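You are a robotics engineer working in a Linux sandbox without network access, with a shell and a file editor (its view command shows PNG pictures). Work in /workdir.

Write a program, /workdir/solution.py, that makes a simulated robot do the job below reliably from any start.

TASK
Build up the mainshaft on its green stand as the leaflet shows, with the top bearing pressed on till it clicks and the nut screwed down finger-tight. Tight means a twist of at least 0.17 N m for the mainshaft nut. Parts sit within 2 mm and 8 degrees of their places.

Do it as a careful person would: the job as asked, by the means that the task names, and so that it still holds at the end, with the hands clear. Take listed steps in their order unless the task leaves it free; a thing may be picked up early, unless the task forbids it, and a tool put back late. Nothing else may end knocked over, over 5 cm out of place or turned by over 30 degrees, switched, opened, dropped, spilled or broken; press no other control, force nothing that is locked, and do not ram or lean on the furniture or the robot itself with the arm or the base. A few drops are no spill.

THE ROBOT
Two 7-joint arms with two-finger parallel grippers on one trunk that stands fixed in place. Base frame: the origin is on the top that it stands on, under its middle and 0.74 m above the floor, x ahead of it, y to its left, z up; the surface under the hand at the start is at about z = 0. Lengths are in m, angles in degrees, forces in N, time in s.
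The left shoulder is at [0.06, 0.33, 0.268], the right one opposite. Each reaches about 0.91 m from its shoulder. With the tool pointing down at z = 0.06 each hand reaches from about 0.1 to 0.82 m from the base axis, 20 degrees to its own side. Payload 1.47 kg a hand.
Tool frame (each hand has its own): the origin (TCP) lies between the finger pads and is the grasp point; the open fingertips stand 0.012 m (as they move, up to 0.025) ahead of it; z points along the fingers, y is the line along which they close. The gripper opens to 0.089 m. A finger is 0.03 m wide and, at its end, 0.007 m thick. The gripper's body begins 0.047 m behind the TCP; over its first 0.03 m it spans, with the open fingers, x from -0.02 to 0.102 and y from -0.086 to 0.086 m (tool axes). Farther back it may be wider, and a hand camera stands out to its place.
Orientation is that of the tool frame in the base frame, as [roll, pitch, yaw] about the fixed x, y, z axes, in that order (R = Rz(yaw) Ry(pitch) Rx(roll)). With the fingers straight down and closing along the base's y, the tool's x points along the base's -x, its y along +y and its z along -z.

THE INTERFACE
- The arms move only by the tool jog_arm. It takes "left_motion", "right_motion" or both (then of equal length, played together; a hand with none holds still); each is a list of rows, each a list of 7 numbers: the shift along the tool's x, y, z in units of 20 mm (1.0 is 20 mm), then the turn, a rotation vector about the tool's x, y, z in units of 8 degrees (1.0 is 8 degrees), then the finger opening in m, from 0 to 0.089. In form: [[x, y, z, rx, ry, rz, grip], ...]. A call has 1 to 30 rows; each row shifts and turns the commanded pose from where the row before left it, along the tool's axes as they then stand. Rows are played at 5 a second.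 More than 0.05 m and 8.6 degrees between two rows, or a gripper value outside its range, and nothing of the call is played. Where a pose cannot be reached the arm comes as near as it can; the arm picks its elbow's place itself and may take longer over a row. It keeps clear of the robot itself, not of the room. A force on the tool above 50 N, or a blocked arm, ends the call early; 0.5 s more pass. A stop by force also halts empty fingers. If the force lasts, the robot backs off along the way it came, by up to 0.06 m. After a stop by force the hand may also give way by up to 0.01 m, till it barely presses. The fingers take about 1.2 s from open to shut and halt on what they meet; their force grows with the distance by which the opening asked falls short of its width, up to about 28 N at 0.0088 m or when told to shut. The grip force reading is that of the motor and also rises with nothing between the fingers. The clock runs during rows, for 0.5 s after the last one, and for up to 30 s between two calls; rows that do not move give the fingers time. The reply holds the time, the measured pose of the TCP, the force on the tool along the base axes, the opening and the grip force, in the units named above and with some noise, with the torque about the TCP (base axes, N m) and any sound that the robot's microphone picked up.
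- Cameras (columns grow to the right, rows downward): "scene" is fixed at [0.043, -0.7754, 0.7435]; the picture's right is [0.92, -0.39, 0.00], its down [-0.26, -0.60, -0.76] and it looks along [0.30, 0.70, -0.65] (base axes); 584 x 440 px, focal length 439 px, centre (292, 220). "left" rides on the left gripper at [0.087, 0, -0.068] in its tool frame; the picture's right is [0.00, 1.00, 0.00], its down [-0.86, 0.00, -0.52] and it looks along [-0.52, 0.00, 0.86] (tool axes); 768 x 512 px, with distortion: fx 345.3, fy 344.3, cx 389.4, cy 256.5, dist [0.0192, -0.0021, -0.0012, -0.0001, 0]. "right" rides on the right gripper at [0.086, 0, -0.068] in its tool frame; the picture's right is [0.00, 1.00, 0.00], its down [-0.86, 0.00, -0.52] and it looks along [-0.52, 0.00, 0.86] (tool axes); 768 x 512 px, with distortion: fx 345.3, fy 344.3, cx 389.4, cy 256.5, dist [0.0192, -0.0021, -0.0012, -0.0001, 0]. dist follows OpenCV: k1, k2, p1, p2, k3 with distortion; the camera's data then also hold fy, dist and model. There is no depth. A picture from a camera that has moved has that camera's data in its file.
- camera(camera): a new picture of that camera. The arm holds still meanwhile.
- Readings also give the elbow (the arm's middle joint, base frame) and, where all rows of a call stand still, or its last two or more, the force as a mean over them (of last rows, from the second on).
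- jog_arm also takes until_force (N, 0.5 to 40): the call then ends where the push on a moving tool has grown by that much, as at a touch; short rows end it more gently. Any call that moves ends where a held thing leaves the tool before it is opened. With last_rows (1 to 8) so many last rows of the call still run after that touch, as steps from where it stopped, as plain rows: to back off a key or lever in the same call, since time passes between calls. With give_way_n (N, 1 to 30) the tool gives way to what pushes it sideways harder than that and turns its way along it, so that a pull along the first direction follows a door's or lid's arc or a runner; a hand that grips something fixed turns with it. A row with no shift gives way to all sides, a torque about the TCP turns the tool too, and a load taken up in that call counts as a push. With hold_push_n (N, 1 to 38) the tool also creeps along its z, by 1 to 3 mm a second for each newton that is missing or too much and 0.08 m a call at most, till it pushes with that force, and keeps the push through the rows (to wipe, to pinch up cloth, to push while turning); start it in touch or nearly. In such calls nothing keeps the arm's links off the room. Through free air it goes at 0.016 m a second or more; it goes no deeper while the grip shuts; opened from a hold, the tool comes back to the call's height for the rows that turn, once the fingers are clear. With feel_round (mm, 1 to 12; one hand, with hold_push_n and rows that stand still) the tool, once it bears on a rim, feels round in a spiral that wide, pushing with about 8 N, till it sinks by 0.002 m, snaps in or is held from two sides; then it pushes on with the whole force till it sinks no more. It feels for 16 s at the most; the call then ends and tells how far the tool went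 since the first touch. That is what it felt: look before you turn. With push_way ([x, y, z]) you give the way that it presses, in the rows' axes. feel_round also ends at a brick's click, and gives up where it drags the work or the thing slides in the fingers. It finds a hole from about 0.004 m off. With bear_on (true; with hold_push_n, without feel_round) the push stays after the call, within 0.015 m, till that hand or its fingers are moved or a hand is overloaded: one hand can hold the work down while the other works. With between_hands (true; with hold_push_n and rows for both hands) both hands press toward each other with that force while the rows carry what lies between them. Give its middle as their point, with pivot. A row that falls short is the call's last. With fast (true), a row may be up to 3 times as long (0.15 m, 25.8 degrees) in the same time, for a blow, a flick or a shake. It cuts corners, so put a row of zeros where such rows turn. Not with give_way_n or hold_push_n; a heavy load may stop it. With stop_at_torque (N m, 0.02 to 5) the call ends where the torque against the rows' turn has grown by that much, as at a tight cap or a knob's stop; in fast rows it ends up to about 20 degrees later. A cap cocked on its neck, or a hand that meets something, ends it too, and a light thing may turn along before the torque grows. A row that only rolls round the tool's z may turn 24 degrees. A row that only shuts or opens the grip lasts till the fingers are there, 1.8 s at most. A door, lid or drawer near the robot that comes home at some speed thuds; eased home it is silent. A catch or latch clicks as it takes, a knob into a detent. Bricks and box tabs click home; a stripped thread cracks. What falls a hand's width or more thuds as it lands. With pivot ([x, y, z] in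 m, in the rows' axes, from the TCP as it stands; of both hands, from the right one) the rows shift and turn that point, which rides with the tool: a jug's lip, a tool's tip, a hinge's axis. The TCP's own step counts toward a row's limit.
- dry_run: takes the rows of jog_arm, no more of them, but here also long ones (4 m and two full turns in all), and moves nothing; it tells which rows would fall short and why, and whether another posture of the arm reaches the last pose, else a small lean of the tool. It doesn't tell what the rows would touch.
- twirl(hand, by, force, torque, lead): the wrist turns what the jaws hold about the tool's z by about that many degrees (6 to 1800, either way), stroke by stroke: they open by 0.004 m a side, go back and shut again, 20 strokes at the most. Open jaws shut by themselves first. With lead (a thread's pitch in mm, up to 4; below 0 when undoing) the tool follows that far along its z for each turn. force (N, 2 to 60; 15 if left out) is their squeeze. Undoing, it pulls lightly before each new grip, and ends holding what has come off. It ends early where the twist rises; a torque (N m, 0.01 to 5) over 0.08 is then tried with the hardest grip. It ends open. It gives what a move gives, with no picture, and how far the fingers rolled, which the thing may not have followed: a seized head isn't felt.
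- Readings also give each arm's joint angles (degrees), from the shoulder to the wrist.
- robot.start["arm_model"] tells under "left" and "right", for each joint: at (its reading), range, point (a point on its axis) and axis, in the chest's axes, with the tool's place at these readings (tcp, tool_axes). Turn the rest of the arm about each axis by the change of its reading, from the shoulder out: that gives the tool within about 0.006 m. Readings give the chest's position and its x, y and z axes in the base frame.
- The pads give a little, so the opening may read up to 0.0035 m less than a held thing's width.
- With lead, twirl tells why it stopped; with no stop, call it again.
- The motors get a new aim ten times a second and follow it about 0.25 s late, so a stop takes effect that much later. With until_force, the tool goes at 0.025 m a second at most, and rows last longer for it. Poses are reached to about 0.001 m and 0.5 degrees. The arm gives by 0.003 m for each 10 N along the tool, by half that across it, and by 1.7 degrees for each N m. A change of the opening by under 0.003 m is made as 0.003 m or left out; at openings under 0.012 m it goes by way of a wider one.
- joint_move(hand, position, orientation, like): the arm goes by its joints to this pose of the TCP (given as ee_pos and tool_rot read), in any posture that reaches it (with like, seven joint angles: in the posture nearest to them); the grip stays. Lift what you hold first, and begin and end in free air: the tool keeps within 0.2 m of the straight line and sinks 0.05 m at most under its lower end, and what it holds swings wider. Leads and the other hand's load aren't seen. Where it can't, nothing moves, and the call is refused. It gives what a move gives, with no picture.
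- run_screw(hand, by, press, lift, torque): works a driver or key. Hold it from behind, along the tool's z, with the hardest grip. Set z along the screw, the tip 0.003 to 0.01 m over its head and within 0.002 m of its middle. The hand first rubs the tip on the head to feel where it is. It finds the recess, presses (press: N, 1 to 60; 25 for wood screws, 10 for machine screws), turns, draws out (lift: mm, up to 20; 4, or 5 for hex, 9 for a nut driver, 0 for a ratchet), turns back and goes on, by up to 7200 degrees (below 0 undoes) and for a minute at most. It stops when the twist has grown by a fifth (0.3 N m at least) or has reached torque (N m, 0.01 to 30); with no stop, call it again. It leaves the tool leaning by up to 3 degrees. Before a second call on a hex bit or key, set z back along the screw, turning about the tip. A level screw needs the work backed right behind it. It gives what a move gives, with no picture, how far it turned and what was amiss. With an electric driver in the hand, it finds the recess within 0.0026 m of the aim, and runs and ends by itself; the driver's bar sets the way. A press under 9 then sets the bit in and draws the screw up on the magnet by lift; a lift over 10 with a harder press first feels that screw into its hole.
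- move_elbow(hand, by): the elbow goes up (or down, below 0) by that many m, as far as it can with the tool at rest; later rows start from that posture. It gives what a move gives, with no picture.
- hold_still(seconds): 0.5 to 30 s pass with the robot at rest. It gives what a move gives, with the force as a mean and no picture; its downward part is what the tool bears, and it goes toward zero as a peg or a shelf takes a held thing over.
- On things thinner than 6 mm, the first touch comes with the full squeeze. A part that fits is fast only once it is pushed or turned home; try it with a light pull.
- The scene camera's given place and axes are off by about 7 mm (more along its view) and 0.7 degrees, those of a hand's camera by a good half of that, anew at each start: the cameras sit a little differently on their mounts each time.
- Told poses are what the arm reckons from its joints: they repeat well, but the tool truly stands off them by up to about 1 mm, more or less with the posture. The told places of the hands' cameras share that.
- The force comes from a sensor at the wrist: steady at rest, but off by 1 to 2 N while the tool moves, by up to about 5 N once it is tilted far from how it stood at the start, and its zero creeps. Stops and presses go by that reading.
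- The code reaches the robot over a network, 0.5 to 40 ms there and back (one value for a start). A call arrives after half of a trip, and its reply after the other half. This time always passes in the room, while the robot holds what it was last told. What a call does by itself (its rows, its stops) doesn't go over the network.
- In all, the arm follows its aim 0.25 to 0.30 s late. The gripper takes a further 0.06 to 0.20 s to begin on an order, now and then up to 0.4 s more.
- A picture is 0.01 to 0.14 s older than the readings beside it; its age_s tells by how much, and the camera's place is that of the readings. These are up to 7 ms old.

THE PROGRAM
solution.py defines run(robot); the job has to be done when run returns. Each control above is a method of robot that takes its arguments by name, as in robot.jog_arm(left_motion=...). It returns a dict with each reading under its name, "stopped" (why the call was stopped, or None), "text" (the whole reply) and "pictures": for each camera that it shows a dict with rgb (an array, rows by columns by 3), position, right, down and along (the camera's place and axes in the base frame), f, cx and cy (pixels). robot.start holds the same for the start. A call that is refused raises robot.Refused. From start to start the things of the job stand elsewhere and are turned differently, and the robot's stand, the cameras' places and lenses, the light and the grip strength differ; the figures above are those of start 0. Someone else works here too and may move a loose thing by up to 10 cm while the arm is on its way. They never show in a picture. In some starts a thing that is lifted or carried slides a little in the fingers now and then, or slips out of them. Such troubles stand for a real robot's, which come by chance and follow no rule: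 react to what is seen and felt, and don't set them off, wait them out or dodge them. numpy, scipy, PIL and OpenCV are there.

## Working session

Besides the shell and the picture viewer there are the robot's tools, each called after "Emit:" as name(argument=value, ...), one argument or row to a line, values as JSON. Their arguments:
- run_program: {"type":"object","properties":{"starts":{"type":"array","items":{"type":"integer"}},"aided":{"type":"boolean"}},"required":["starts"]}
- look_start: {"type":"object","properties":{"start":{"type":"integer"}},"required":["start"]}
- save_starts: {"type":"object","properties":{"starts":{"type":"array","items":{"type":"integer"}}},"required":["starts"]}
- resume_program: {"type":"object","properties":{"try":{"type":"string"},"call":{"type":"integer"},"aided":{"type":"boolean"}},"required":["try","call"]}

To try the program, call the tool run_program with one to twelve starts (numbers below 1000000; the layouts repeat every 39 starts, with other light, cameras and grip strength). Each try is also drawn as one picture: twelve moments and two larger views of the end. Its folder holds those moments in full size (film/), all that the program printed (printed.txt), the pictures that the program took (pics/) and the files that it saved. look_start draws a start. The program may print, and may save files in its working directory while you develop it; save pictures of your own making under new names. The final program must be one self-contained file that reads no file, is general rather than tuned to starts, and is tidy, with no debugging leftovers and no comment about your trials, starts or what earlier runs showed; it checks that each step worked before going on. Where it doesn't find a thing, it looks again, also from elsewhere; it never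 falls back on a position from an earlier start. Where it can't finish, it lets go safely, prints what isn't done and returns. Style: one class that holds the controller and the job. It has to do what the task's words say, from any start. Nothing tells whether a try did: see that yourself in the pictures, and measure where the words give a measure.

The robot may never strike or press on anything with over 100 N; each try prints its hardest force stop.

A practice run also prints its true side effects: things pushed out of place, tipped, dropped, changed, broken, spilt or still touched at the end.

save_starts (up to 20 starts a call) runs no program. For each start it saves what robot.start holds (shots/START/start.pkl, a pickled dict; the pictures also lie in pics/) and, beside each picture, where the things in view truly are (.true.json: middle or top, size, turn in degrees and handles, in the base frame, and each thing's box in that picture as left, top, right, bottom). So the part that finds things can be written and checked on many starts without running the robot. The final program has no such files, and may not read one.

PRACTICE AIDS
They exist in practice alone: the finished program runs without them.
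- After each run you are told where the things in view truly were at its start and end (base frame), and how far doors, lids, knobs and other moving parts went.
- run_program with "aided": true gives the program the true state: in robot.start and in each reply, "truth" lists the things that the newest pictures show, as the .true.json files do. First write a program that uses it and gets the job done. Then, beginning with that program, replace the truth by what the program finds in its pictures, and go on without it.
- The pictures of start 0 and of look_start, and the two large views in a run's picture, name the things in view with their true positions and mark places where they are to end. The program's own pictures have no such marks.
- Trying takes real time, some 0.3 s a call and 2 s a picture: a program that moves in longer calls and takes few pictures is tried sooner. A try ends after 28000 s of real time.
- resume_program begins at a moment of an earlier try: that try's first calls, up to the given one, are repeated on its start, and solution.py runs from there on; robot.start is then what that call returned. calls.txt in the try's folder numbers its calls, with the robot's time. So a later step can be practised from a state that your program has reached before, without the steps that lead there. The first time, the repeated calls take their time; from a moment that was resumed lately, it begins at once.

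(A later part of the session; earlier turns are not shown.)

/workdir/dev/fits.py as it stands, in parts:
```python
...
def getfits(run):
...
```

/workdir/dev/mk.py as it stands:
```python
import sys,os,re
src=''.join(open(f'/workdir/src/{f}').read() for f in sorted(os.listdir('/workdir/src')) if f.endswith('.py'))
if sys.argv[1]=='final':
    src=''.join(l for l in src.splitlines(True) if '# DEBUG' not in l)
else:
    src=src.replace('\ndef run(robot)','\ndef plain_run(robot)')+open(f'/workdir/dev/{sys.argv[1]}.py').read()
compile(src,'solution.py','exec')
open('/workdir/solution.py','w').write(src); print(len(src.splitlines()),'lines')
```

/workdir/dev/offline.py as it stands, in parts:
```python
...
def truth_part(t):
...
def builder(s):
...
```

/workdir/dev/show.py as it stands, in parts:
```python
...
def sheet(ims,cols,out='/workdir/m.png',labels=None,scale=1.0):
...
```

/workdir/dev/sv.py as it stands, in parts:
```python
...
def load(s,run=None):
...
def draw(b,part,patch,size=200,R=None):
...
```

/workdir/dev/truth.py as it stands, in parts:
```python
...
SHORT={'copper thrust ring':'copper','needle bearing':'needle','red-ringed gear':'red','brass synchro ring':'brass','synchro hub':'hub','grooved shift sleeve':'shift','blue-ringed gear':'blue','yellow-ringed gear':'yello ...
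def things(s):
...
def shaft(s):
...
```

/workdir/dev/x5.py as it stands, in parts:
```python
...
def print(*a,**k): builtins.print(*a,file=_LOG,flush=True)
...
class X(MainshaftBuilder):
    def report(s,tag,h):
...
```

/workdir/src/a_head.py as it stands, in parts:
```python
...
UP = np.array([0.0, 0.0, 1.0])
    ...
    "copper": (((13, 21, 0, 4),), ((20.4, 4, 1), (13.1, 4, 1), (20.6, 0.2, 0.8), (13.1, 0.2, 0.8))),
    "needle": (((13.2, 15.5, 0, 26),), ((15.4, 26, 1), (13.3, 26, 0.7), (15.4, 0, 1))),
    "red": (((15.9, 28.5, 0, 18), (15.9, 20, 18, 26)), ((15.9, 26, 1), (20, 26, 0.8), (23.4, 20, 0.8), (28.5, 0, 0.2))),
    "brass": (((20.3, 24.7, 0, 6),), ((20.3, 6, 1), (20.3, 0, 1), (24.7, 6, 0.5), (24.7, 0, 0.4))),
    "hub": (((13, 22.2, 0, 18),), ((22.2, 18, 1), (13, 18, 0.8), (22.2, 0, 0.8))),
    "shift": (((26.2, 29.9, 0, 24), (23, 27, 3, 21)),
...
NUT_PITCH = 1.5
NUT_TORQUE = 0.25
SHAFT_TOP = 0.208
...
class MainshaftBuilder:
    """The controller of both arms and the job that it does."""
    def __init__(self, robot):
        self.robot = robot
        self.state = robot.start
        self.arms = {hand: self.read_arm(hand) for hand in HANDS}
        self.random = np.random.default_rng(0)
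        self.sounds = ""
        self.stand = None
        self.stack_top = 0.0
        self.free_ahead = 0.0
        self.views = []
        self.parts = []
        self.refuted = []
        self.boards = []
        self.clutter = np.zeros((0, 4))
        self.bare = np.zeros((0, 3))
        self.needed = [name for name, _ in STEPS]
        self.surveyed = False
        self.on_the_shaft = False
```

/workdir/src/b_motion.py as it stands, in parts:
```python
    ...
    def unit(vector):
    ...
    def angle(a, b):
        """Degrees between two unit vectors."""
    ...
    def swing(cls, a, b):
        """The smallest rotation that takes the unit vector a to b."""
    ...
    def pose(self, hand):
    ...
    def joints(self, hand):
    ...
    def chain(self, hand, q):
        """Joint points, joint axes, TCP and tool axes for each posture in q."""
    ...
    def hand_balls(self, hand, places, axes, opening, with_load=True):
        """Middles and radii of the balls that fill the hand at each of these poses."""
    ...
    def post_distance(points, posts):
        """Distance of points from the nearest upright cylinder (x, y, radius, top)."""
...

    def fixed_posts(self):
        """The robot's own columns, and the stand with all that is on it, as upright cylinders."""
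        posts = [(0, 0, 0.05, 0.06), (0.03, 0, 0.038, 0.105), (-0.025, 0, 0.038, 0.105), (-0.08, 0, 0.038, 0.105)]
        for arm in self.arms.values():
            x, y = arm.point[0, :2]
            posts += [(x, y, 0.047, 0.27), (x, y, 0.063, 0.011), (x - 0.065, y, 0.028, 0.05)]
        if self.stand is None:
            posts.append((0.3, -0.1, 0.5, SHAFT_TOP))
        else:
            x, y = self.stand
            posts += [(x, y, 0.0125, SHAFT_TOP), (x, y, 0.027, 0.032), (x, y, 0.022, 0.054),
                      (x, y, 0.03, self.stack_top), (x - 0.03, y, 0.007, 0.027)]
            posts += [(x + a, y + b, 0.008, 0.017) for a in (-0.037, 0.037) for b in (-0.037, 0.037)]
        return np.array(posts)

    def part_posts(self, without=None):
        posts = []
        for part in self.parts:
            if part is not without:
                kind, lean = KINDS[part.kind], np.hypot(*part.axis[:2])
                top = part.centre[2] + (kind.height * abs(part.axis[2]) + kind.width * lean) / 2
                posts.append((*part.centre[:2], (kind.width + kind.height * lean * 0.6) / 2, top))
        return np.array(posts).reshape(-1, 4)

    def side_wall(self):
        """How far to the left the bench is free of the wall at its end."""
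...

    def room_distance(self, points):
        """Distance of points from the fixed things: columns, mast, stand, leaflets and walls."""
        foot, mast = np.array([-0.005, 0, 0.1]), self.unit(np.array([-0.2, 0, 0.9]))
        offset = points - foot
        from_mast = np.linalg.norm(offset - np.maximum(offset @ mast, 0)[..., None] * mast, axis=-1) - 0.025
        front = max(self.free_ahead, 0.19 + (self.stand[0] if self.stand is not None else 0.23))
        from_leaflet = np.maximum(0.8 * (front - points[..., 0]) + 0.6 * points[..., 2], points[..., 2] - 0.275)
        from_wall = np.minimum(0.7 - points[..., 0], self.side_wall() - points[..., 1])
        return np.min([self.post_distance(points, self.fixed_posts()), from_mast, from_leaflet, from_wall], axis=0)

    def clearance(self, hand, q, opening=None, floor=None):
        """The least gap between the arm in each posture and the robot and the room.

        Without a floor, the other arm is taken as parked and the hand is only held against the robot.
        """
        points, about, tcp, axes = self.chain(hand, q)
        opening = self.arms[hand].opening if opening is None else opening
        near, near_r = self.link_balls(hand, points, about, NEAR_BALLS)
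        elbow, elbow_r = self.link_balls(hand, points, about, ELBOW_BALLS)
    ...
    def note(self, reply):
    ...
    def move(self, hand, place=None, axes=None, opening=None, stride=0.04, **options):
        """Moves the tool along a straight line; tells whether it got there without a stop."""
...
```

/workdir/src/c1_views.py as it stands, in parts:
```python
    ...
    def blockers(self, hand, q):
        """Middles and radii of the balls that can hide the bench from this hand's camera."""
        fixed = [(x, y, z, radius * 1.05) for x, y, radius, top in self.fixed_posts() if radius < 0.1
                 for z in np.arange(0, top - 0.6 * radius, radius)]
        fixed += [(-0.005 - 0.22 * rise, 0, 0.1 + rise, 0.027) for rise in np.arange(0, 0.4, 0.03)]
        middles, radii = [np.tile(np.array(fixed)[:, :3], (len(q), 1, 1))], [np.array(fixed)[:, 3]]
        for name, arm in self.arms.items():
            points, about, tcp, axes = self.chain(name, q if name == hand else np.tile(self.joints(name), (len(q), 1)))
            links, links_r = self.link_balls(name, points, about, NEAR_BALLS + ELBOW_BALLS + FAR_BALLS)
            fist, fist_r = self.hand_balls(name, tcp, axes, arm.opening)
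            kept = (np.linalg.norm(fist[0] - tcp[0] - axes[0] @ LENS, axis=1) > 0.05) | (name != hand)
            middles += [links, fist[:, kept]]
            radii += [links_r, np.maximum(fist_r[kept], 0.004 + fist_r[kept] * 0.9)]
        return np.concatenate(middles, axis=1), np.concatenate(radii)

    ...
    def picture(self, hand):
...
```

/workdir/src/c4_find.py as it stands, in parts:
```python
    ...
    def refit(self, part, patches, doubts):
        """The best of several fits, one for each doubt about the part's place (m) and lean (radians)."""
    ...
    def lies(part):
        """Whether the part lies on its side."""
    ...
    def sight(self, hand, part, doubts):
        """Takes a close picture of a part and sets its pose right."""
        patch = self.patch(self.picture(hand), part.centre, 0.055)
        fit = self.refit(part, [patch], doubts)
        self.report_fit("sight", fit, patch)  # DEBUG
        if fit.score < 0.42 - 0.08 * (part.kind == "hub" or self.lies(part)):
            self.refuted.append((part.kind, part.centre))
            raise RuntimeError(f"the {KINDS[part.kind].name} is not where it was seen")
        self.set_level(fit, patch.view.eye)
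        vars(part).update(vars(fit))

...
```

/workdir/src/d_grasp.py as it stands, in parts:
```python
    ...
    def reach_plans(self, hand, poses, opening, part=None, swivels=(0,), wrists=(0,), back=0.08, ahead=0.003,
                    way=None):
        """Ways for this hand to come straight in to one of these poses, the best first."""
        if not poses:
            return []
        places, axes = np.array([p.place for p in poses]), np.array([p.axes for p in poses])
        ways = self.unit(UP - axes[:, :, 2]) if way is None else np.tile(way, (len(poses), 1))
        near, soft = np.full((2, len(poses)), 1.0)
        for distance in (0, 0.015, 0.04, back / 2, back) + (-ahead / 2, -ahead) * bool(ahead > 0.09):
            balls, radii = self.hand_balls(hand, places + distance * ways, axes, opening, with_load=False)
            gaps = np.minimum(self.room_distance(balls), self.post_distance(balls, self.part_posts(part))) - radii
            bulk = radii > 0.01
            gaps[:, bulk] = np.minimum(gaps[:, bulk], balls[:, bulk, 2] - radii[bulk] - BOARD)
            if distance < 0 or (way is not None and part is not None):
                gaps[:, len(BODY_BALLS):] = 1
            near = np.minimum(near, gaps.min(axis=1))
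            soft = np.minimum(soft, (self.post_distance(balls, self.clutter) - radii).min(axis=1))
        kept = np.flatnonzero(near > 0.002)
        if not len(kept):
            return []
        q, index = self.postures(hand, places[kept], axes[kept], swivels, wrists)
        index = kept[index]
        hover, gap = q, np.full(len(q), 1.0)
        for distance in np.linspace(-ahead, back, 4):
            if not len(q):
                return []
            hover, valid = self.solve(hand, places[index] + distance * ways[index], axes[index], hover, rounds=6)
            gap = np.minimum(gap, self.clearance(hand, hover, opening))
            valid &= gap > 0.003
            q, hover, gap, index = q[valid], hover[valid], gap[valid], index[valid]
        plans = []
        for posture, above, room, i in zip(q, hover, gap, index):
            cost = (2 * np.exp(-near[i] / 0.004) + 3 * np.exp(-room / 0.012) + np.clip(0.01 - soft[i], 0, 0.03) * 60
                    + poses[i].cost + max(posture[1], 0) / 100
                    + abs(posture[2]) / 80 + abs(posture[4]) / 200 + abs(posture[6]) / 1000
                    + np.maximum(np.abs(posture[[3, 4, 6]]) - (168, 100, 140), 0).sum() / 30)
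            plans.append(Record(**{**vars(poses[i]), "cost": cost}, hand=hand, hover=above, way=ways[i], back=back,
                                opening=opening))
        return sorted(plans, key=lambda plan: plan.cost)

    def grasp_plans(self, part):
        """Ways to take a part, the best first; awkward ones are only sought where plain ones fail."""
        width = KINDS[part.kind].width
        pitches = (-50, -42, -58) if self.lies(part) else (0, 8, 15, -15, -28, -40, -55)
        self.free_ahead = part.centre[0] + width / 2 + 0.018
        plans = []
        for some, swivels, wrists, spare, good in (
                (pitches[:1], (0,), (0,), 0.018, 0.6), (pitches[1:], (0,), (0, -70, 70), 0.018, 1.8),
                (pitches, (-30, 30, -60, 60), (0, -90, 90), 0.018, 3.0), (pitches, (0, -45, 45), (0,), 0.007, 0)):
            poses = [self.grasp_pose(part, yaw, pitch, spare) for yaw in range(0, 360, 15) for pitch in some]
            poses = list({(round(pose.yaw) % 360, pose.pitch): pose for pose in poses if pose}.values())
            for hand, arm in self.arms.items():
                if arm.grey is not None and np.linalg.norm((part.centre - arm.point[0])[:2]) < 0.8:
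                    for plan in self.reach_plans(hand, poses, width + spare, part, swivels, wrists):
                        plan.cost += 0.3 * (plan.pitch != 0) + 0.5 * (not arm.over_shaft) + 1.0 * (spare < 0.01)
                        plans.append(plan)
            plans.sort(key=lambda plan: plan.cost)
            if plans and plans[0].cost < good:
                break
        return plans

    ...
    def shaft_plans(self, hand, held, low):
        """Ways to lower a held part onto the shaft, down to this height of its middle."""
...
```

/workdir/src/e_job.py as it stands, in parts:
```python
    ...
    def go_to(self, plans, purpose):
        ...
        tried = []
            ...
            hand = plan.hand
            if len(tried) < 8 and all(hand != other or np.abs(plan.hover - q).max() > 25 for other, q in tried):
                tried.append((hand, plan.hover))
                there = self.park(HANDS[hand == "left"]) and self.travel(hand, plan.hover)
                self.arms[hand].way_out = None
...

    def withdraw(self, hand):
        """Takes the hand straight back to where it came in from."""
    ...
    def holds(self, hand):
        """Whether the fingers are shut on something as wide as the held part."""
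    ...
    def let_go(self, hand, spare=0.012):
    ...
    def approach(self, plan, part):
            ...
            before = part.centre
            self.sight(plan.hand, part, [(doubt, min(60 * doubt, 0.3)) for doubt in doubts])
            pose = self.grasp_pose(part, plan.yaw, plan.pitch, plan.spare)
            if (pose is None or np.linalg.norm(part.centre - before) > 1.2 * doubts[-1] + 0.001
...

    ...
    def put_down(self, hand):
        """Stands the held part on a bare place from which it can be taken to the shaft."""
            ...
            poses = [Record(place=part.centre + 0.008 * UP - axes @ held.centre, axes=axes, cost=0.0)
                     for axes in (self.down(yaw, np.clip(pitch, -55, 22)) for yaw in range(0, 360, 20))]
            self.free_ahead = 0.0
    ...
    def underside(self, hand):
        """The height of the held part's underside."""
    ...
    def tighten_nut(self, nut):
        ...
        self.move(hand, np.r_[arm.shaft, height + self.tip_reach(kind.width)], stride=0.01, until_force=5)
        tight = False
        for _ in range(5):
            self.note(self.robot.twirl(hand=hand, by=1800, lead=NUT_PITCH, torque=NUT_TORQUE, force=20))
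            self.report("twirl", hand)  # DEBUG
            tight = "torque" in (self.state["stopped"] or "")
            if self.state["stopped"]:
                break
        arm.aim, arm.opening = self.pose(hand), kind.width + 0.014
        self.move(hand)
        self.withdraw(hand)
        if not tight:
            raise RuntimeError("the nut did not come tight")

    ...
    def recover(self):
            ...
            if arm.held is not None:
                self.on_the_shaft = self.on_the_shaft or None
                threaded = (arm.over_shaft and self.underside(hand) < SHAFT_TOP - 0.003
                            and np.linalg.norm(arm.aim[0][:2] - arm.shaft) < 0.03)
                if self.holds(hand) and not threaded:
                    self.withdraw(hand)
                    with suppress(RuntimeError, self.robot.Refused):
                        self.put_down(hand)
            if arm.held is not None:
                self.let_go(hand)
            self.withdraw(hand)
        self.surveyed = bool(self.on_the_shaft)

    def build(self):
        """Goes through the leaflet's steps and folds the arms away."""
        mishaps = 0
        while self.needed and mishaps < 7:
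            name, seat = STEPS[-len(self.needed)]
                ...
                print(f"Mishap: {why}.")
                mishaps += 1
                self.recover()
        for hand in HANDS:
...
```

View /workdir/m.png

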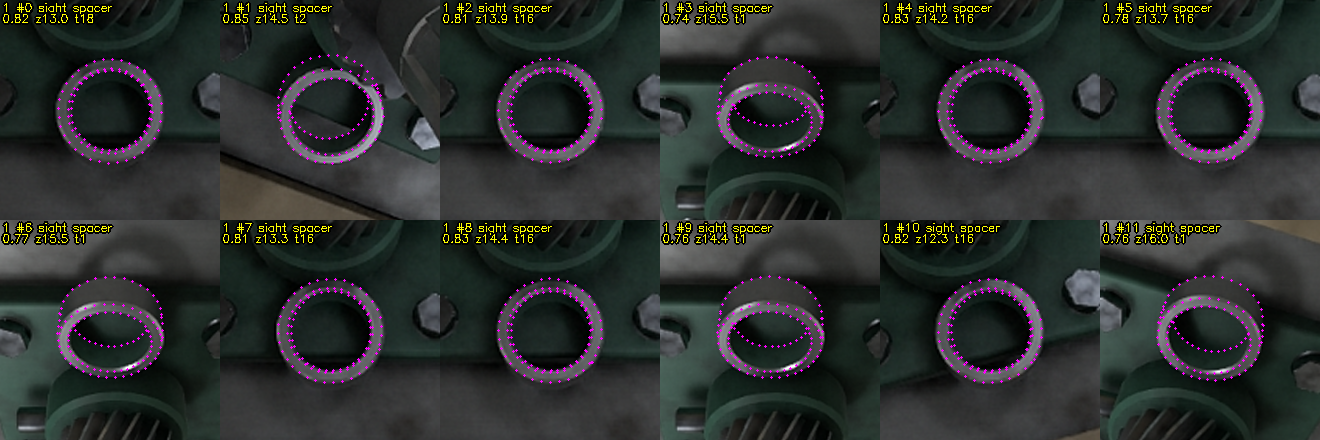

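```bash
cd /workdir && cat dev/fits.py | head -30; cat > dev/sights.py <<'EOF'
import sys,glob,pickle; sys.path.insert(0,'/workdir/dev')
from offline import *
rows=[]
for d in sorted(sum([glob.glob('/workdir/runs/'+a+'*') for a in sys.argv[1:]],[])):
    try: L=pickle.load(open(d+'/log.pkl','rb'))
    except Exception: continue
    s=int(d.split('start')[-1]); T=[t for t in things(s) if t['name'] in SHORT]
    for i,(tag,f,v,t) in enumerate(L['fits']):
        if tag!='sight': continue
        m=[u for u in T if SHORT[u['name']]==f['kind'] and np.linalg.norm(np.array(u['centre'])-f['centre'])<0.008]
        if not m: continue
        ray=MainshaftBuilder.unit(v['eye']-f['centre']); tilt=MainshaftBuilder.angle(f['axis'],UP)
        rows.append((d.split('/')[-1],i,f['kind'],m[0]['tilt'],round(tilt),round(MainshaftBuilder.angle(ray,UP)),round(MainshaftBuilder.angle(ray,f['axis'])),round(float(f['score']),2),((f['centre']-m[0]['centre'])*1000).round(1).tolist()))
print(len(rows))
for r in rows:
    if abs(min(r[3],180-r[3])-min(r[4],180-r[4]))>4 or np.abs(r[-1]).max()>2.5: print(*r)
EOF
python dev/sights.py 027 023 022 | grep -v 'start1 .* spacer'
```

```text
import sys; sys.path.insert(0,'/workdir/dev')
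from sv import *
from show import sheet
def getfits(run):
    L=pickle.load(open(glob.glob(f'/workdir/runs/{run}/log.pkl')[0],'rb'))
    return [(tag,Record(**f),Record(**v),t) for tag,f,v,t in L['fits']],L
if __name__=='__main__':
    b=builder(0); ims=[];labs=[]
    for arg in sys.argv[1:]:
        run,ids=arg.split(':'); F,_=getfits(run)
        for i in (range(len(F)) if ids=='all' else [k for k in range(len(F)) if ids in F[k][0]+' '+F[k][1].kind] if not ids[0].isdigit() else map(int,ids.split(','))):
            tag,f,v,t=F[i]; ims.append(draw(b,f,Record(view=v),220,R=min(v.rgb.shape[0]/2,345*1.0*max(KINDS[f.kind].width,0.036)/((f.centre-v.eye)@v.axes[2])))); labs.append('%s #%d %s %s\n%.2f z%.1f t%.0f'%(run.split('start')[-1],i,tag,f.kind,f.score,f.centre[2]*1000,b.angle(f.axis,UP)))
    sheet(ims,6,labels=labs)
262
022_start23 4 needle 0 1 38 39 0.84 [-0.7, -2.9, -3.2]
022_start23 17 hub 0 17 36 21 0.11 [-3.2, -1.2, 5.4]
022_start4 32 needle 0 7 27 33 0.73 [0.6, -0.3, -4.4]
022_start4 33 needle 0 4 33 30 0.05 [0.3, -2.0, -3.8]
023_start23 6 needle 0 1 43 44 0.87 [-0.8, -2.7, -2.4]
023_start23 73 washer 0 5 28 23 0.87 [-0.4, 0.5, -2.2]
027_start1 38 hub 0 2 26 28 0.52 [1.4, -1.3, 4.2]
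027_start11 76 nut 90 93 5 88 0.82 [-5.1, 0.8, 4.7]
027_start11 77 nut 90 96 8 88 0.78 [0.3, 1.3, -0.3]
027_start11 78 nut 90 94 6 88 0.83 [0.4, 0.9, -2.7]
027_start11 79 nut 90 107 19 87 0.71 [3.8, 0.3, 3.8]
027_start11 80 nut 90 105 16 89 0.74 [3.6, -0.0, 3.7]
027_start12 0 hub 22 4 11 8 0.41 [1.2, 0.1, -2.1]
027_start12 1 hub 22 3 14 13 0.37 [0.9, 0.4, -1.3]
027_start17 43 needle 90 83 4 87 0.81 [0.7, 0.6, 1.3]
027_start28 0 copper 0 8 6 3 1.01 [-1.0, 0.4, 2.3]
027_start28 20 hub 0 3 28 31 0.62 [1.2, -1.5, 3.9]
027_start28 21 hub 0 4 34 38 0.6 [2.0, -2.2, 4.2]
027_start33 20 hub 0 3 28 30 0.63 [2.4, -2.2, 4.8]
027_start33 21 hub 0 3 33 36 0.61 [2.7, -2.7, 4.3]
```

```bash
cd /workdir && python - <<'EOF'
def sub(p,a,b,n=1):
    s=open(p).read(); assert s.count(a)>=1,(p,a); open(p,'w').write(s.replace(a,b))
p='src/b_motion.py'
s=open(p).read()
a=s.index('    def fixed_posts(self):'); b=s.index('    def part_posts(self')
s=s[:a]+'''    def body_posts(self):
        """The robot's own columns as upright cylinders."""
        posts = [(0, 0, 0.05, 0.06), (0.03, 0, 0.038, 0.105), (-0.025, 0, 0.038, 0.105), (-0.08, 0, 0.038, 0.105)]
        for arm in self.arms.values():
            x, y = arm.point[0, :2]
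            posts += [(x, y, 0.047, 0.27), (x, y, 0.063, 0.011), (x - 0.065, y, 0.028, 0.05)]
        return np.array(posts)

    def stand_posts(self):
        """The stand with all that is on it as upright cylinders; till it is found, all places where it may be."""
        if self.stand is None:
            return np.array([(0.3, -0.1, 0.5, SHAFT_TOP)])
        x, y = self.stand
        bolts = [(x + a, y + b, 0.008, 0.017) for a in (-0.037, 0.037) for b in (-0.037, 0.037)]
        return np.array([(x, y, 0.0125, SHAFT_TOP), (x, y, 0.027, 0.032), (x, y, 0.022, 0.054),
                         (x, y, 0.03, self.stack_top), (x - 0.03, y, 0.007, 0.027), *bolts])

'''+s[b:]
a=s.index('    def room_distance(self'); b=s.index('    def clearance(self')
s=s[:a]+'''    def body_distance(self, points):
        """Distance of points from the robot's columns and its mast."""
        offset, mast = points - (-0.005, 0, 0.1), self.unit(np.array([-0.2, 0, 0.9]))
        from_mast = np.linalg.norm(offset - np.maximum(offset @ mast, 0)[..., None] * mast, axis=-1) - 0.025
        return np.minimum(self.post_distance(points, self.body_posts()), from_mast)

    def room_distance(self, points):
        """Distance of points from the fixed things: the robot's body, the stand, the leaflets and the walls."""
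        front = max(self.free_ahead, 0.19 + (self.stand[0] if self.stand is not None else 0.23))
        from_leaflet = np.maximum(0.8 * (front - points[..., 0]) + 0.6 * points[..., 2], points[..., 2] - 0.275)
        from_wall = np.minimum(0.7 - points[..., 0], self.side_wall() - points[..., 1])
        from_stand = self.post_distance(points, self.stand_posts())
        return np.min([self.body_distance(points), from_stand, from_leaflet, from_wall], axis=0)

'''+s[b:]
open(p,'w').write(s)
sub('src/c1_views.py',"""        fixed = [(x, y, z, radius * 1.05) for x, y, radius, top in self.fixed_posts() if radius < 0.1
                 for z in np.arange(0, top - 0.6 * radius, radius)]""","""        fixed = [(x, y, z, radius * 1.05) for x, y, radius, top in (*self.body_posts(), *self.stand_posts())
                 if radius < 0.1 for z in np.arange(0, top - 0.6 * radius, radius)]""")
p='src/d_grasp.py'
sub(p,"near, soft = np.full((2, len(poses)), 1.0)","near, soft, own = np.full((3, len(poses)), 1.0)")
sub(p,"""            soft = np.minimum(soft, (self.post_distance(balls, self.clutter) - radii).min(axis=1))
""","""            soft = np.minimum(soft, (self.post_distance(balls, self.clutter) - radii).min(axis=1))
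            own = np.minimum(own, (self.body_distance(balls) - radii).min(axis=1))
""")
sub(p,"""            cost = (2 * np.exp(-near[i] / 0.004) + 3 * np.exp(-room / 0.012) + np.clip(0.01 - soft[i], 0, 0.03) * 60
                    + poses[i].cost + max(posture[1], 0) / 100
""","""            cost = (poses[i].cost + 2 * np.exp(-near[i] / 0.004) + 3 * np.exp(-room / 0.012)
                    + 60 * np.clip(0.01 - soft[i], 0, 0.03) + 150 * max(0.022 - own[i], 0) + max(posture[1], 0) / 100
""")
sub(p,"""        pitches = (-50, -42, -58) if self.lies(part) else (0, 8, 15, -15, -28, -40, -55)
""","""        pitches = (-50, -42, -58) if self.lies(part) else (0, 8, 15, -15, -28, -40, -55)
        steep = () if self.lies(part) else (-48, -62, -70)
""")
sub(p,"""                (pitches, (-30, 30, -60, 60), (0, -90, 90), 0.018, 3.0), (pitches, (0, -45, 45), (0,), 0.007, 0)):""",
"""                (pitches + steep, (-30, 30, -60, 60), (0, -90, 90), 0.018, 2.8),
                (pitches + steep, (0, -45, 45), (0,), 0.007, 0)):""")
sub(p,"""                        plan.cost += 0.3 * (plan.pitch != 0) + 0.5 * (not arm.over_shaft) + 1.0 * (spare < 0.01)
""","""                        plan.cost += (0.3 * (plan.pitch != 0) + 0.5 * (not arm.over_shaft) + 1.0 * (spare < 0.01)
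                                      + self.random.uniform(0, self.mishaps))
""")
sub('src/a_head.py',"        self.surveyed = False\n","        self.mishaps = 0\n        self.surveyed = False\n")
p='src/e_job.py'
sub(p,"""            if len(tried) < 8 and all(hand != other or np.abs(plan.hover - q).max() > 25 for other, q in tried):
                tried.append((hand, plan.hover))
""","""            if len(tried) < 12 and all(other.hand != hand or np.abs(plan.hover - other.hover).max() > 25
                                       or abs(plan.axes[2, 0] - other.axes[2, 0]) > 0.1 for other in tried):
                tried.append(plan)
""")
sub(p,"""            self.sight(plan.hand, part, [(doubt, min(60 * doubt, 0.3)) for doubt in doubts])
""","""            self.sight(plan.hand, part, doubts)
""")
sub(p,"np.clip(pitch, -55, 22)","np.clip(pitch, -72, 22)")
sub(p,"""        mishaps = 0
        while self.needed and mishaps < 7:""","""        while self.needed and self.mishaps < 7:""")
sub(p,"                mishaps = 0\n","                self.mishaps = 0\n")
sub(p,"                mishaps += 1\n","                self.mishaps += 1\n")
sub(p,"""                self.on_the_shaft = self.on_the_shaft or None
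                threaded = (arm.over_shaft and self.underside(hand) < SHAFT_TOP - 0.003
                            and np.linalg.norm(arm.aim[0][:2] - arm.shaft) < 0.03)
                if self.holds(hand) and not threaded:
                    self.withdraw(hand)
                    with suppress(RuntimeError, self.robot.Refused):
                        self.put_down(hand)
            if arm.held is not None:
                self.let_go(hand)
""","""                aside = np.linalg.norm(arm.aim[0][:2] - self.stand)
                if self.holds(hand) and (aside > 0.03 or self.underside(hand) > SHAFT_TOP - 0.003):
                    self.withdraw(hand)
                    with suppress(RuntimeError, self.robot.Refused):
                        self.put_down(hand)
            if arm.held is not None:
                if np.linalg.norm(self.pose(hand)[0][:2] - self.stand) < 0.06:
                    self.on_the_shaft = None
                self.let_go(hand)
""")
sub(p,"""        tight = False
        for _ in range(5):
            self.note(self.robot.twirl(hand=hand, by=1800, lead=NUT_PITCH, torque=NUT_TORQUE, force=20))
            self.report("twirl", hand)  # DEBUG
            tight = "torque" in (self.state["stopped"] or "")
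            if self.state["stopped"]:
                break
        arm.aim, arm.opening = self.pose(hand), kind.width + 0.014
        self.move(hand)
        self.withdraw(hand)
""","""        axes, tight = arm.aim[1], False
        for _ in range(5):
            self.note(self.robot.twirl(hand=hand, by=1080, lead=NUT_PITCH, torque=NUT_TORQUE, force=20))
            self.report("twirl", hand)  # DEBUG
            tight = "torque" in (self.state["stopped"] or "")
            arm.aim = self.pose(hand)
            self.move(hand, opening=kind.width + 0.014)
            if tight or not self.move(hand, np.r_[arm.shaft, arm.aim[0][2]], axes):
                break
        self.withdraw(hand)
""")
p='src/c4_find.py'
sub(p,'''        """Takes a close picture of a part and sets its pose right."""
        patch = self.patch(self.picture(hand), part.centre, 0.055)
        fit = self.refit(part, [patch], doubts)
''','''        """Takes a close picture of a part and sets its pose right; a view along its axis doesn't tell its lean."""
        patch = self.patch(self.picture(hand), part.centre, 0.055)
        lean = 0.01 if abs(self.unit(patch.view.eye - part.centre) @ part.axis) > 0.92 else 0.3
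        fit = self.refit(part, [patch], [(doubt, min(60 * doubt, lean)) for doubt in doubts])
''')
EOF
grep -n fixed_posts src/*.py dev/*.py; grep -h twirl runs/027*/log.txt | cut -c1-330 | sed 's/F \[.*\] -\?0\.[0-9]* w//' | head -12; awk '/twirl/' runs/027_start33/calls.txt; sed -n 1,6p runs/027_start12/log.txt | cut -c1-420
```

```text
  twirl r 280.1 0.1 222.8   0.0412 0.0 ['fingers rolled: 1140.0', 'strokes: 7']
  twirl r 279.2 -0.8 218.7   0.0412 0.2 ['fingers rolled: 900.0', 'strokes: 6']
  twirl r 280.3 0.1 218.6 the twist at the wrist rose to the torque asked for  0.0363 0.1 ['fingers rolled: 41.0', 'strokes: 2']
  twirl r 279.7 0.5 222.1   0.0416 0.1 ['fingers rolled: 1140.0', 'strokes: 7']
  twirl r 280.4 0.2 217.4   0.0416 0.1 ['fingers rolled: 900.0', 'strokes: 6']
  twirl r 280.1 0.4 217.0 the twist at the wrist rose to the torque asked for  0.0412 0.1 ['fingers rolled: 85.0', 'strokes: 3']
  twirl l 280.2 -0.1 223.6   0.0411 0.1 ['fingers rolled: 1010.0', 'strokes: 7']
  twirl l 280.2 -0.1 220.2   0.0411 0.1 ['fingers rolled: 900.0', 'strokes: 6']
  twirl l 279.8 -0.0 218.9 the twist at the wrist rose to the torque asked for  0.0411 0.1 ['fingers rolled: 259.0', 'strokes: 4']
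  twirl r 280.3 -0.2 223.1   0.0412 0.2 ['fingers rolled: 1000.0', 'strokes: 7']
  twirl r 280.4 -0.0 219.6   0.0412 0.1 ['fingers rolled: 940.0', 'strokes: 6']
  twirl r 279.5 -0.5 217.7 the twist at the wrist rose to the torque asked for  0.0372 0.0 ['fingers rolled: 282.0', 'strokes: 4']
706 883.0 s twirl
707 946.4 s twirl
708 949.1 s twirl
725 980.7 s twirl
== copper 0.0
tip left [279.6   0.4 198. ] [np.float64(0.5), np.float64(0.5), np.float64(0.5), np.float64(0.5)]
tip right [279.6  -0.3 197.4] [np.float64(0.49), np.float64(0.49), np.float64(0.49), np.float64(0.49)]
survey 28 views 86.7 {'left': (True, array([-1.2,  1.9, -1.9,  7.3,  2.3,  1.8])), 'right': (True, array([ 0.3,  3.7, -0.5, -1.5,  1.3,  4.8]))} 2 boards
  washer 325 290 19 t0 0.99; blue 220 -366 17 t15 0.97; green 409 -156 16 t0 0.94; red 446 188 22 t0 0.91; copper 246 -139 19 t0 0.90; yellow 49 216 8 t0 0.89; brass 240 120 20 t0 0.88; brass 337 -217 20 t0 0.82; bearing 100 -183 7 t0 0.82; nut 392 273 16 t0 0.80; spacer 390 74 11 t24 0.72; shift 100 25 12 t0 0.68; needle 287 -343 22 t0 0.71; needle 430 13 12 t12 0.65; hub 343 -1 12 t9 0.28
plan right 345 -55 0.018 2.86 [   3.   36.   31.  100.   16.   81. -137.]
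```

```bash
cd /workdir && python - <<'EOF'
def sub(p,a,b,n=1):
    s=open(p).read(); assert s.count(a)>=1,(p,a); open(p,'w').write(s.replace(a,b))
p='src/e_job.py'
sub(p,"        axes, tight = arm.aim[1], False\n","        tight = False\n")
sub(p,"""            if tight or not self.move(hand, np.r_[arm.shaft, arm.aim[0][2]], axes):
                break
""","""            axes = self.chain(hand, np.r_[self.joints(hand)[:6], 0])[3][0]
            if tight or not self.move(hand, np.r_[arm.shaft, arm.aim[0][2]], self.swing(axes[:, 2], -UP) @ axes):
                break
""")
EOF
cat > t.py <<'EOF'
import sys; sys.path.insert(0,'/workdir/dev')
from fits import *
b=builder(0); ims=[];labs=[]
for run,ids in (('027_start33',(20,21,22)),('027_start28',(21,22,23)),('027_start12',(0,1,2)),('027_start1',(38,39,40))):
    F,_=getfits(run)
    for i in ids:
        tag,f,v,t=F[i]; v=Record(**vars(v)); v.rgb=(255*(v.rgb/255.)**0.55).astype(np.uint8)
        ims.append(draw(b,f,Record(view=v),330,R=min(v.rgb.shape[0]/2,345*0.036/((f.centre-v.eye)@v.axes[2])))); labs.append('%s #%d %s %s\n%.2f z%.1f t%.0f'%(run.split('start')[-1],i,tag,f.kind,f.score,f.centre[2]*1000,b.angle(f.axis,UP)))
sheet(ims,4,labels=labs)
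EOF
python t.py
```

```text
(no output)
```

View /workdir/m.png

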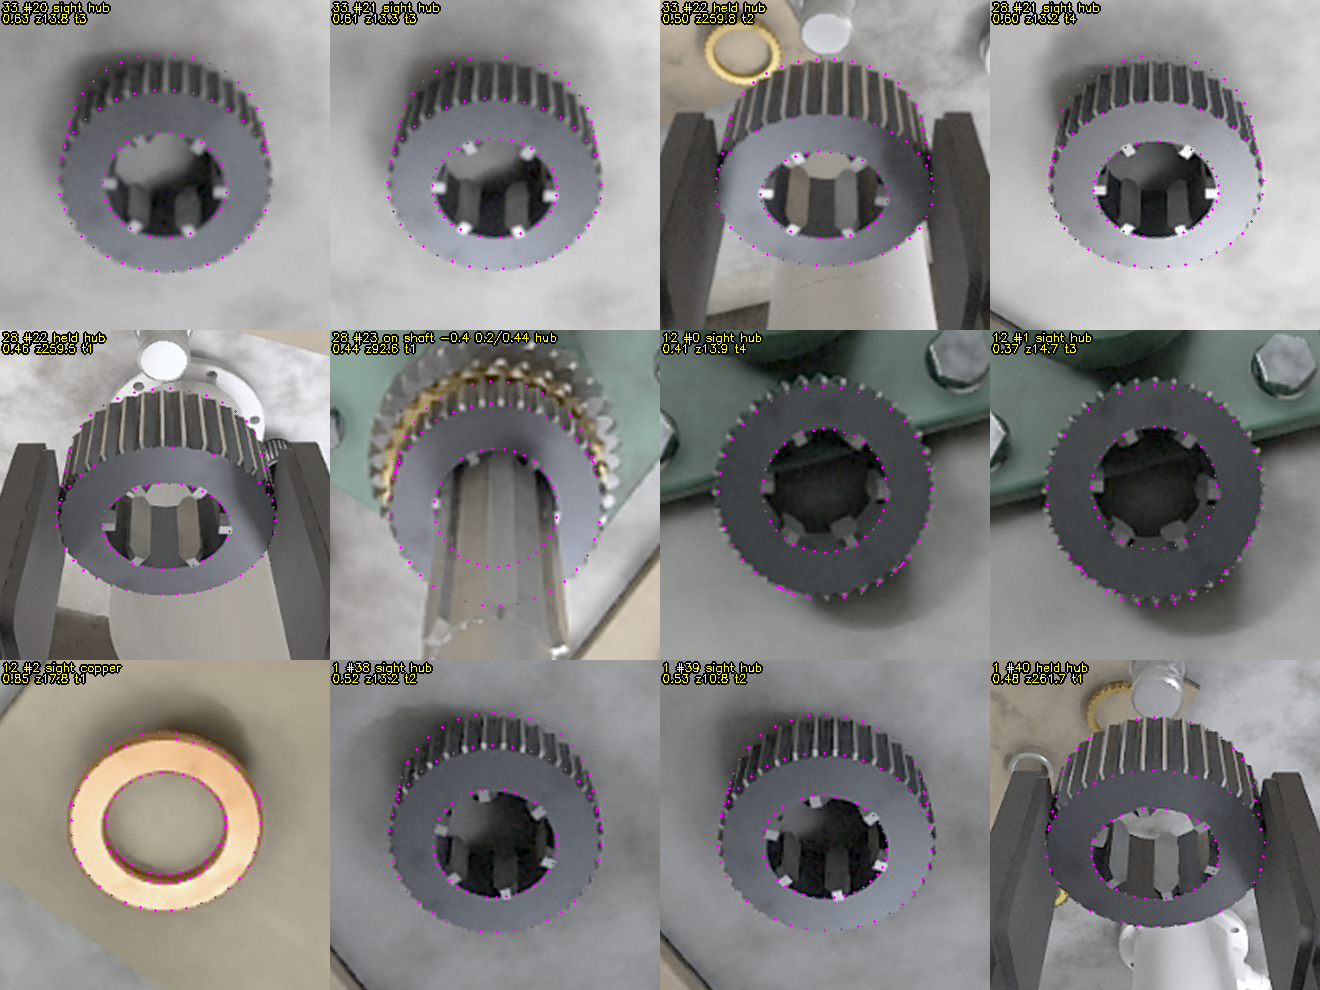

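```bash
cd /workdir && cat > t.py <<'EOF'
import sys,glob,pickle; sys.path.insert(0,'/workdir/dev')
from offline import *
from collections import defaultdict
E=defaultdict(list)
for d in sorted(sum([glob.glob('/workdir/runs/'+a+'*') for a in ('021','022','023','027')],[])):
    try: L=pickle.load(open(d+'/log.pkl','rb'))
    except Exception: continue
    s=int(d.split('start')[-1]); T=[t for t in things(s) if t['name'] in SHORT]
    for i,(tag,f,v,t) in enumerate(L['fits']):
        if tag!='sight' or f['score']<0.4: continue
        m=[u for u in T if SHORT[u['name']]==f['kind'] and np.linalg.norm(np.array(u['centre'])-f['centre'])<0.008]
        if not m or m[0]['tilt']>3: continue
        ray=v['eye']-f['centre']; dist=np.linalg.norm(ray)
        if ray[2]/dist>0.92: continue
        E[f['kind']].append((f['centre'][2]-m[0]['centre'][2])/ray[2]*100)
for k,v in E.items(): print(k,len(v),'%.2f%% sd %.2f'%(np.median(v),np.std(v)))
EOF
python t.py
```

```text
copper 20 -0.34% sd 0.52
needle 32 -0.76% sd 0.67
red 22 -0.08% sd 0.45
brass 40 0.39% sd 0.40
hub 17 1.29% sd 0.96
shift 19 0.15% sd 0.42
blue 12 0.58% sd 0.40
yellow 14 0.03% sd 0.34
spacer 15 -0.41% sd 0.51
green 16 -0.07% sd 0.28
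bearing 10 -0.17% sd 0.25
washer 16 -0.44% sd 0.87
nut 14 -0.23% sd 0.31
```

```bash
cd /workdir && python - <<'EOF'
def sub(p,a,b,n=1):
    s=open(p).read(); assert s.count(a)>=1,(p,a); open(p,'w').write(s.replace(a,b))
p='src/a_head.py'
sub(p,'"hub": (((13, 22.2, 0, 18),), ((22.2, 18, 1), (13, 18, 0.8), (22.2, 0, 0.8))),','"hub": (((13, 22.5, 0, 18),), ((22.5, 18, 1), (13.2, 18, 0.8), (22.5, 0, 0.8))),')
sub(p,'((15.4, 26, 1), (13.3, 26, 0.7), (15.4, 0, 1))','((15.3, 26, 1), (13.2, 26, 0.7), (15.3, 0, 1))')
EOF
cat > dev/reach.py <<'EOF'
import sys; sys.path.insert(0,'/workdir/dev')
from offline import *
for s in map(int,sys.argv[1:]):
    b=builder(s); b.stand=shaft(s); T=things(s)
    b.parts=[truth_part(t) for t in T if t['name'] in SHORT]
    b.boards=[Record(centre=np.array(t['centre'][:2]),yaw=t['yaw'],half=np.array(t['size'][:2])/2) for t in T if 'gear board' in t['name']]
    for h,a in b.arms.items():
        a.grey=1; a.shaft=b.stand; a.over_shaft=len(b.shaft_plans(h,Record(centre=np.zeros(3),axis=-UP),0.16))>10
    out=[]
    for p in b.parts:
        if p.tilt>60: p.axis,p.mark=p.mark,UP
        pl=b.grasp_plans(p)
        if not pl: out.append('%s %s NONE'%(p.kind,(p.centre[:2]*1000).round())); continue
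        q=pl[0]
        if q.cost>2:
            balls,r=b.hand_balls(q.hand,q.place[None],q.axes[None],q.opening)
            out.append('%s %s t%d %s p%d c%.1f own%.0f n%d'%(p.kind,(p.centre[:2]*1000).round(),p.tilt,q.hand[0],q.pitch,q.cost,1000*(b.body_distance(balls)-r).min(),len(pl)))
    print(s,len(b.parts),b.stand,'; '.join(out),flush=True)
EOF
(python dev/reach.py $(seq 0 2 38) > o0.txt &  python dev/reach.py $(seq 1 2 38) > o1.txt; wait); sort -n o0.txt o1.txt
```

```text
0 12 [0.28 0.  ] bearing [ 182. -405.] t0 r p15 c2.0 own65 n574
1 15 [0.28 0.  ] spacer [278.  44.] t0 l p-48 c5.0 own177 n62
2 15 [0.28 0.1 ] bearing [ 187. -324.] t0 r p-28 c2.5 own28 n575
3 14 [ 0.28 -0.1 ] 
4 14 [ 0.28 -0.1 ] blue [ 103. -242.] t0 l p-40 c2.2 own19 n293
5 15 [ 0.23 -0.05] 
6 14 [0.28 0.1 ] 
7 14 [ 0.23 -0.05] 
8 15 [ 0.28 -0.1 ] 
9 15 [ 0.23 -0.35] 
10 15 [0.28 0.05] spacer [178. 265.] t0 r p15 c2.3 own41 n717
11 15 [0.28 0.  ] bearing [  63. -243.] t0 l p-48 c4.5 own18 n172; nut [479. 292.] t90 l p-42 c4.7 own290 n50
12 14 [0.28 0.  ] 
13 15 [ 0.28 -0.1 ] needle [ 130. -390.] t0 r p-62 c3.2 own28 n273
14 13 [0.28 0.1 ] 
15 15 [ 0.28 -0.1 ] 
16 15 [ 0.28 -0.1 ] 
17 15 [0.28 0.  ] needle [ 357. -363.] t90 r p-42 c4.4 own221 n11
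18 13 [ 0.28 -0.1 ] 
19 15 [ 0.23 -0.05] 
20 14 [0.28 0.  ] 
21 15 [0.28 0.1 ] red [ 80. 436.] t0 l p-40 c2.8 own21 n310
22 15 [ 0.28 -0.2 ] nut [ 212. -236.] t0 l p-40 c3.5 own60 n56
23 15 [ 0.28 -0.05] 
24 15 [0.28 0.05] 
25 15 [0.28 0.  ] 
26 15 [0.23 0.05] spacer [157. 326.] t0 l p-62 c3.1 own24 n346
27 15 [0.28 0.  ] 
28 15 [ 0.23 -0.25] needle [  55. -413.] t0 r p-62 c3.2 own23 n182; nut [ 144. -223.] t0 l p15 c2.4 own44 n167
29 15 [0.28 0.1 ] 
30 15 [0.28 0.  ] 
31 14 [ 0.28 -0.1 ] 
32 14 [0.28 0.  ] 
33 15 [ 0.28 -0.4 ] brass [ 179. -297.] t0 r p-28 c2.2 own30 n463
34 14 [ 0.28 -0.4 ] 
35 15 [0.28 0.  ] spacer [152. 278.] t0 l p-40 c3.7 own27 n562
36 15 [ 0.28 -0.05] 
37 15 [ 0.28 -0.1 ] 
38 15 [ 0.28 -0.1 ] needle [ 141. -382.] t21 r p-40 c3.0 own19 n309
```

```bash
cd /workdir && python dev/mk.py x4
```

```text
1673 lines
```

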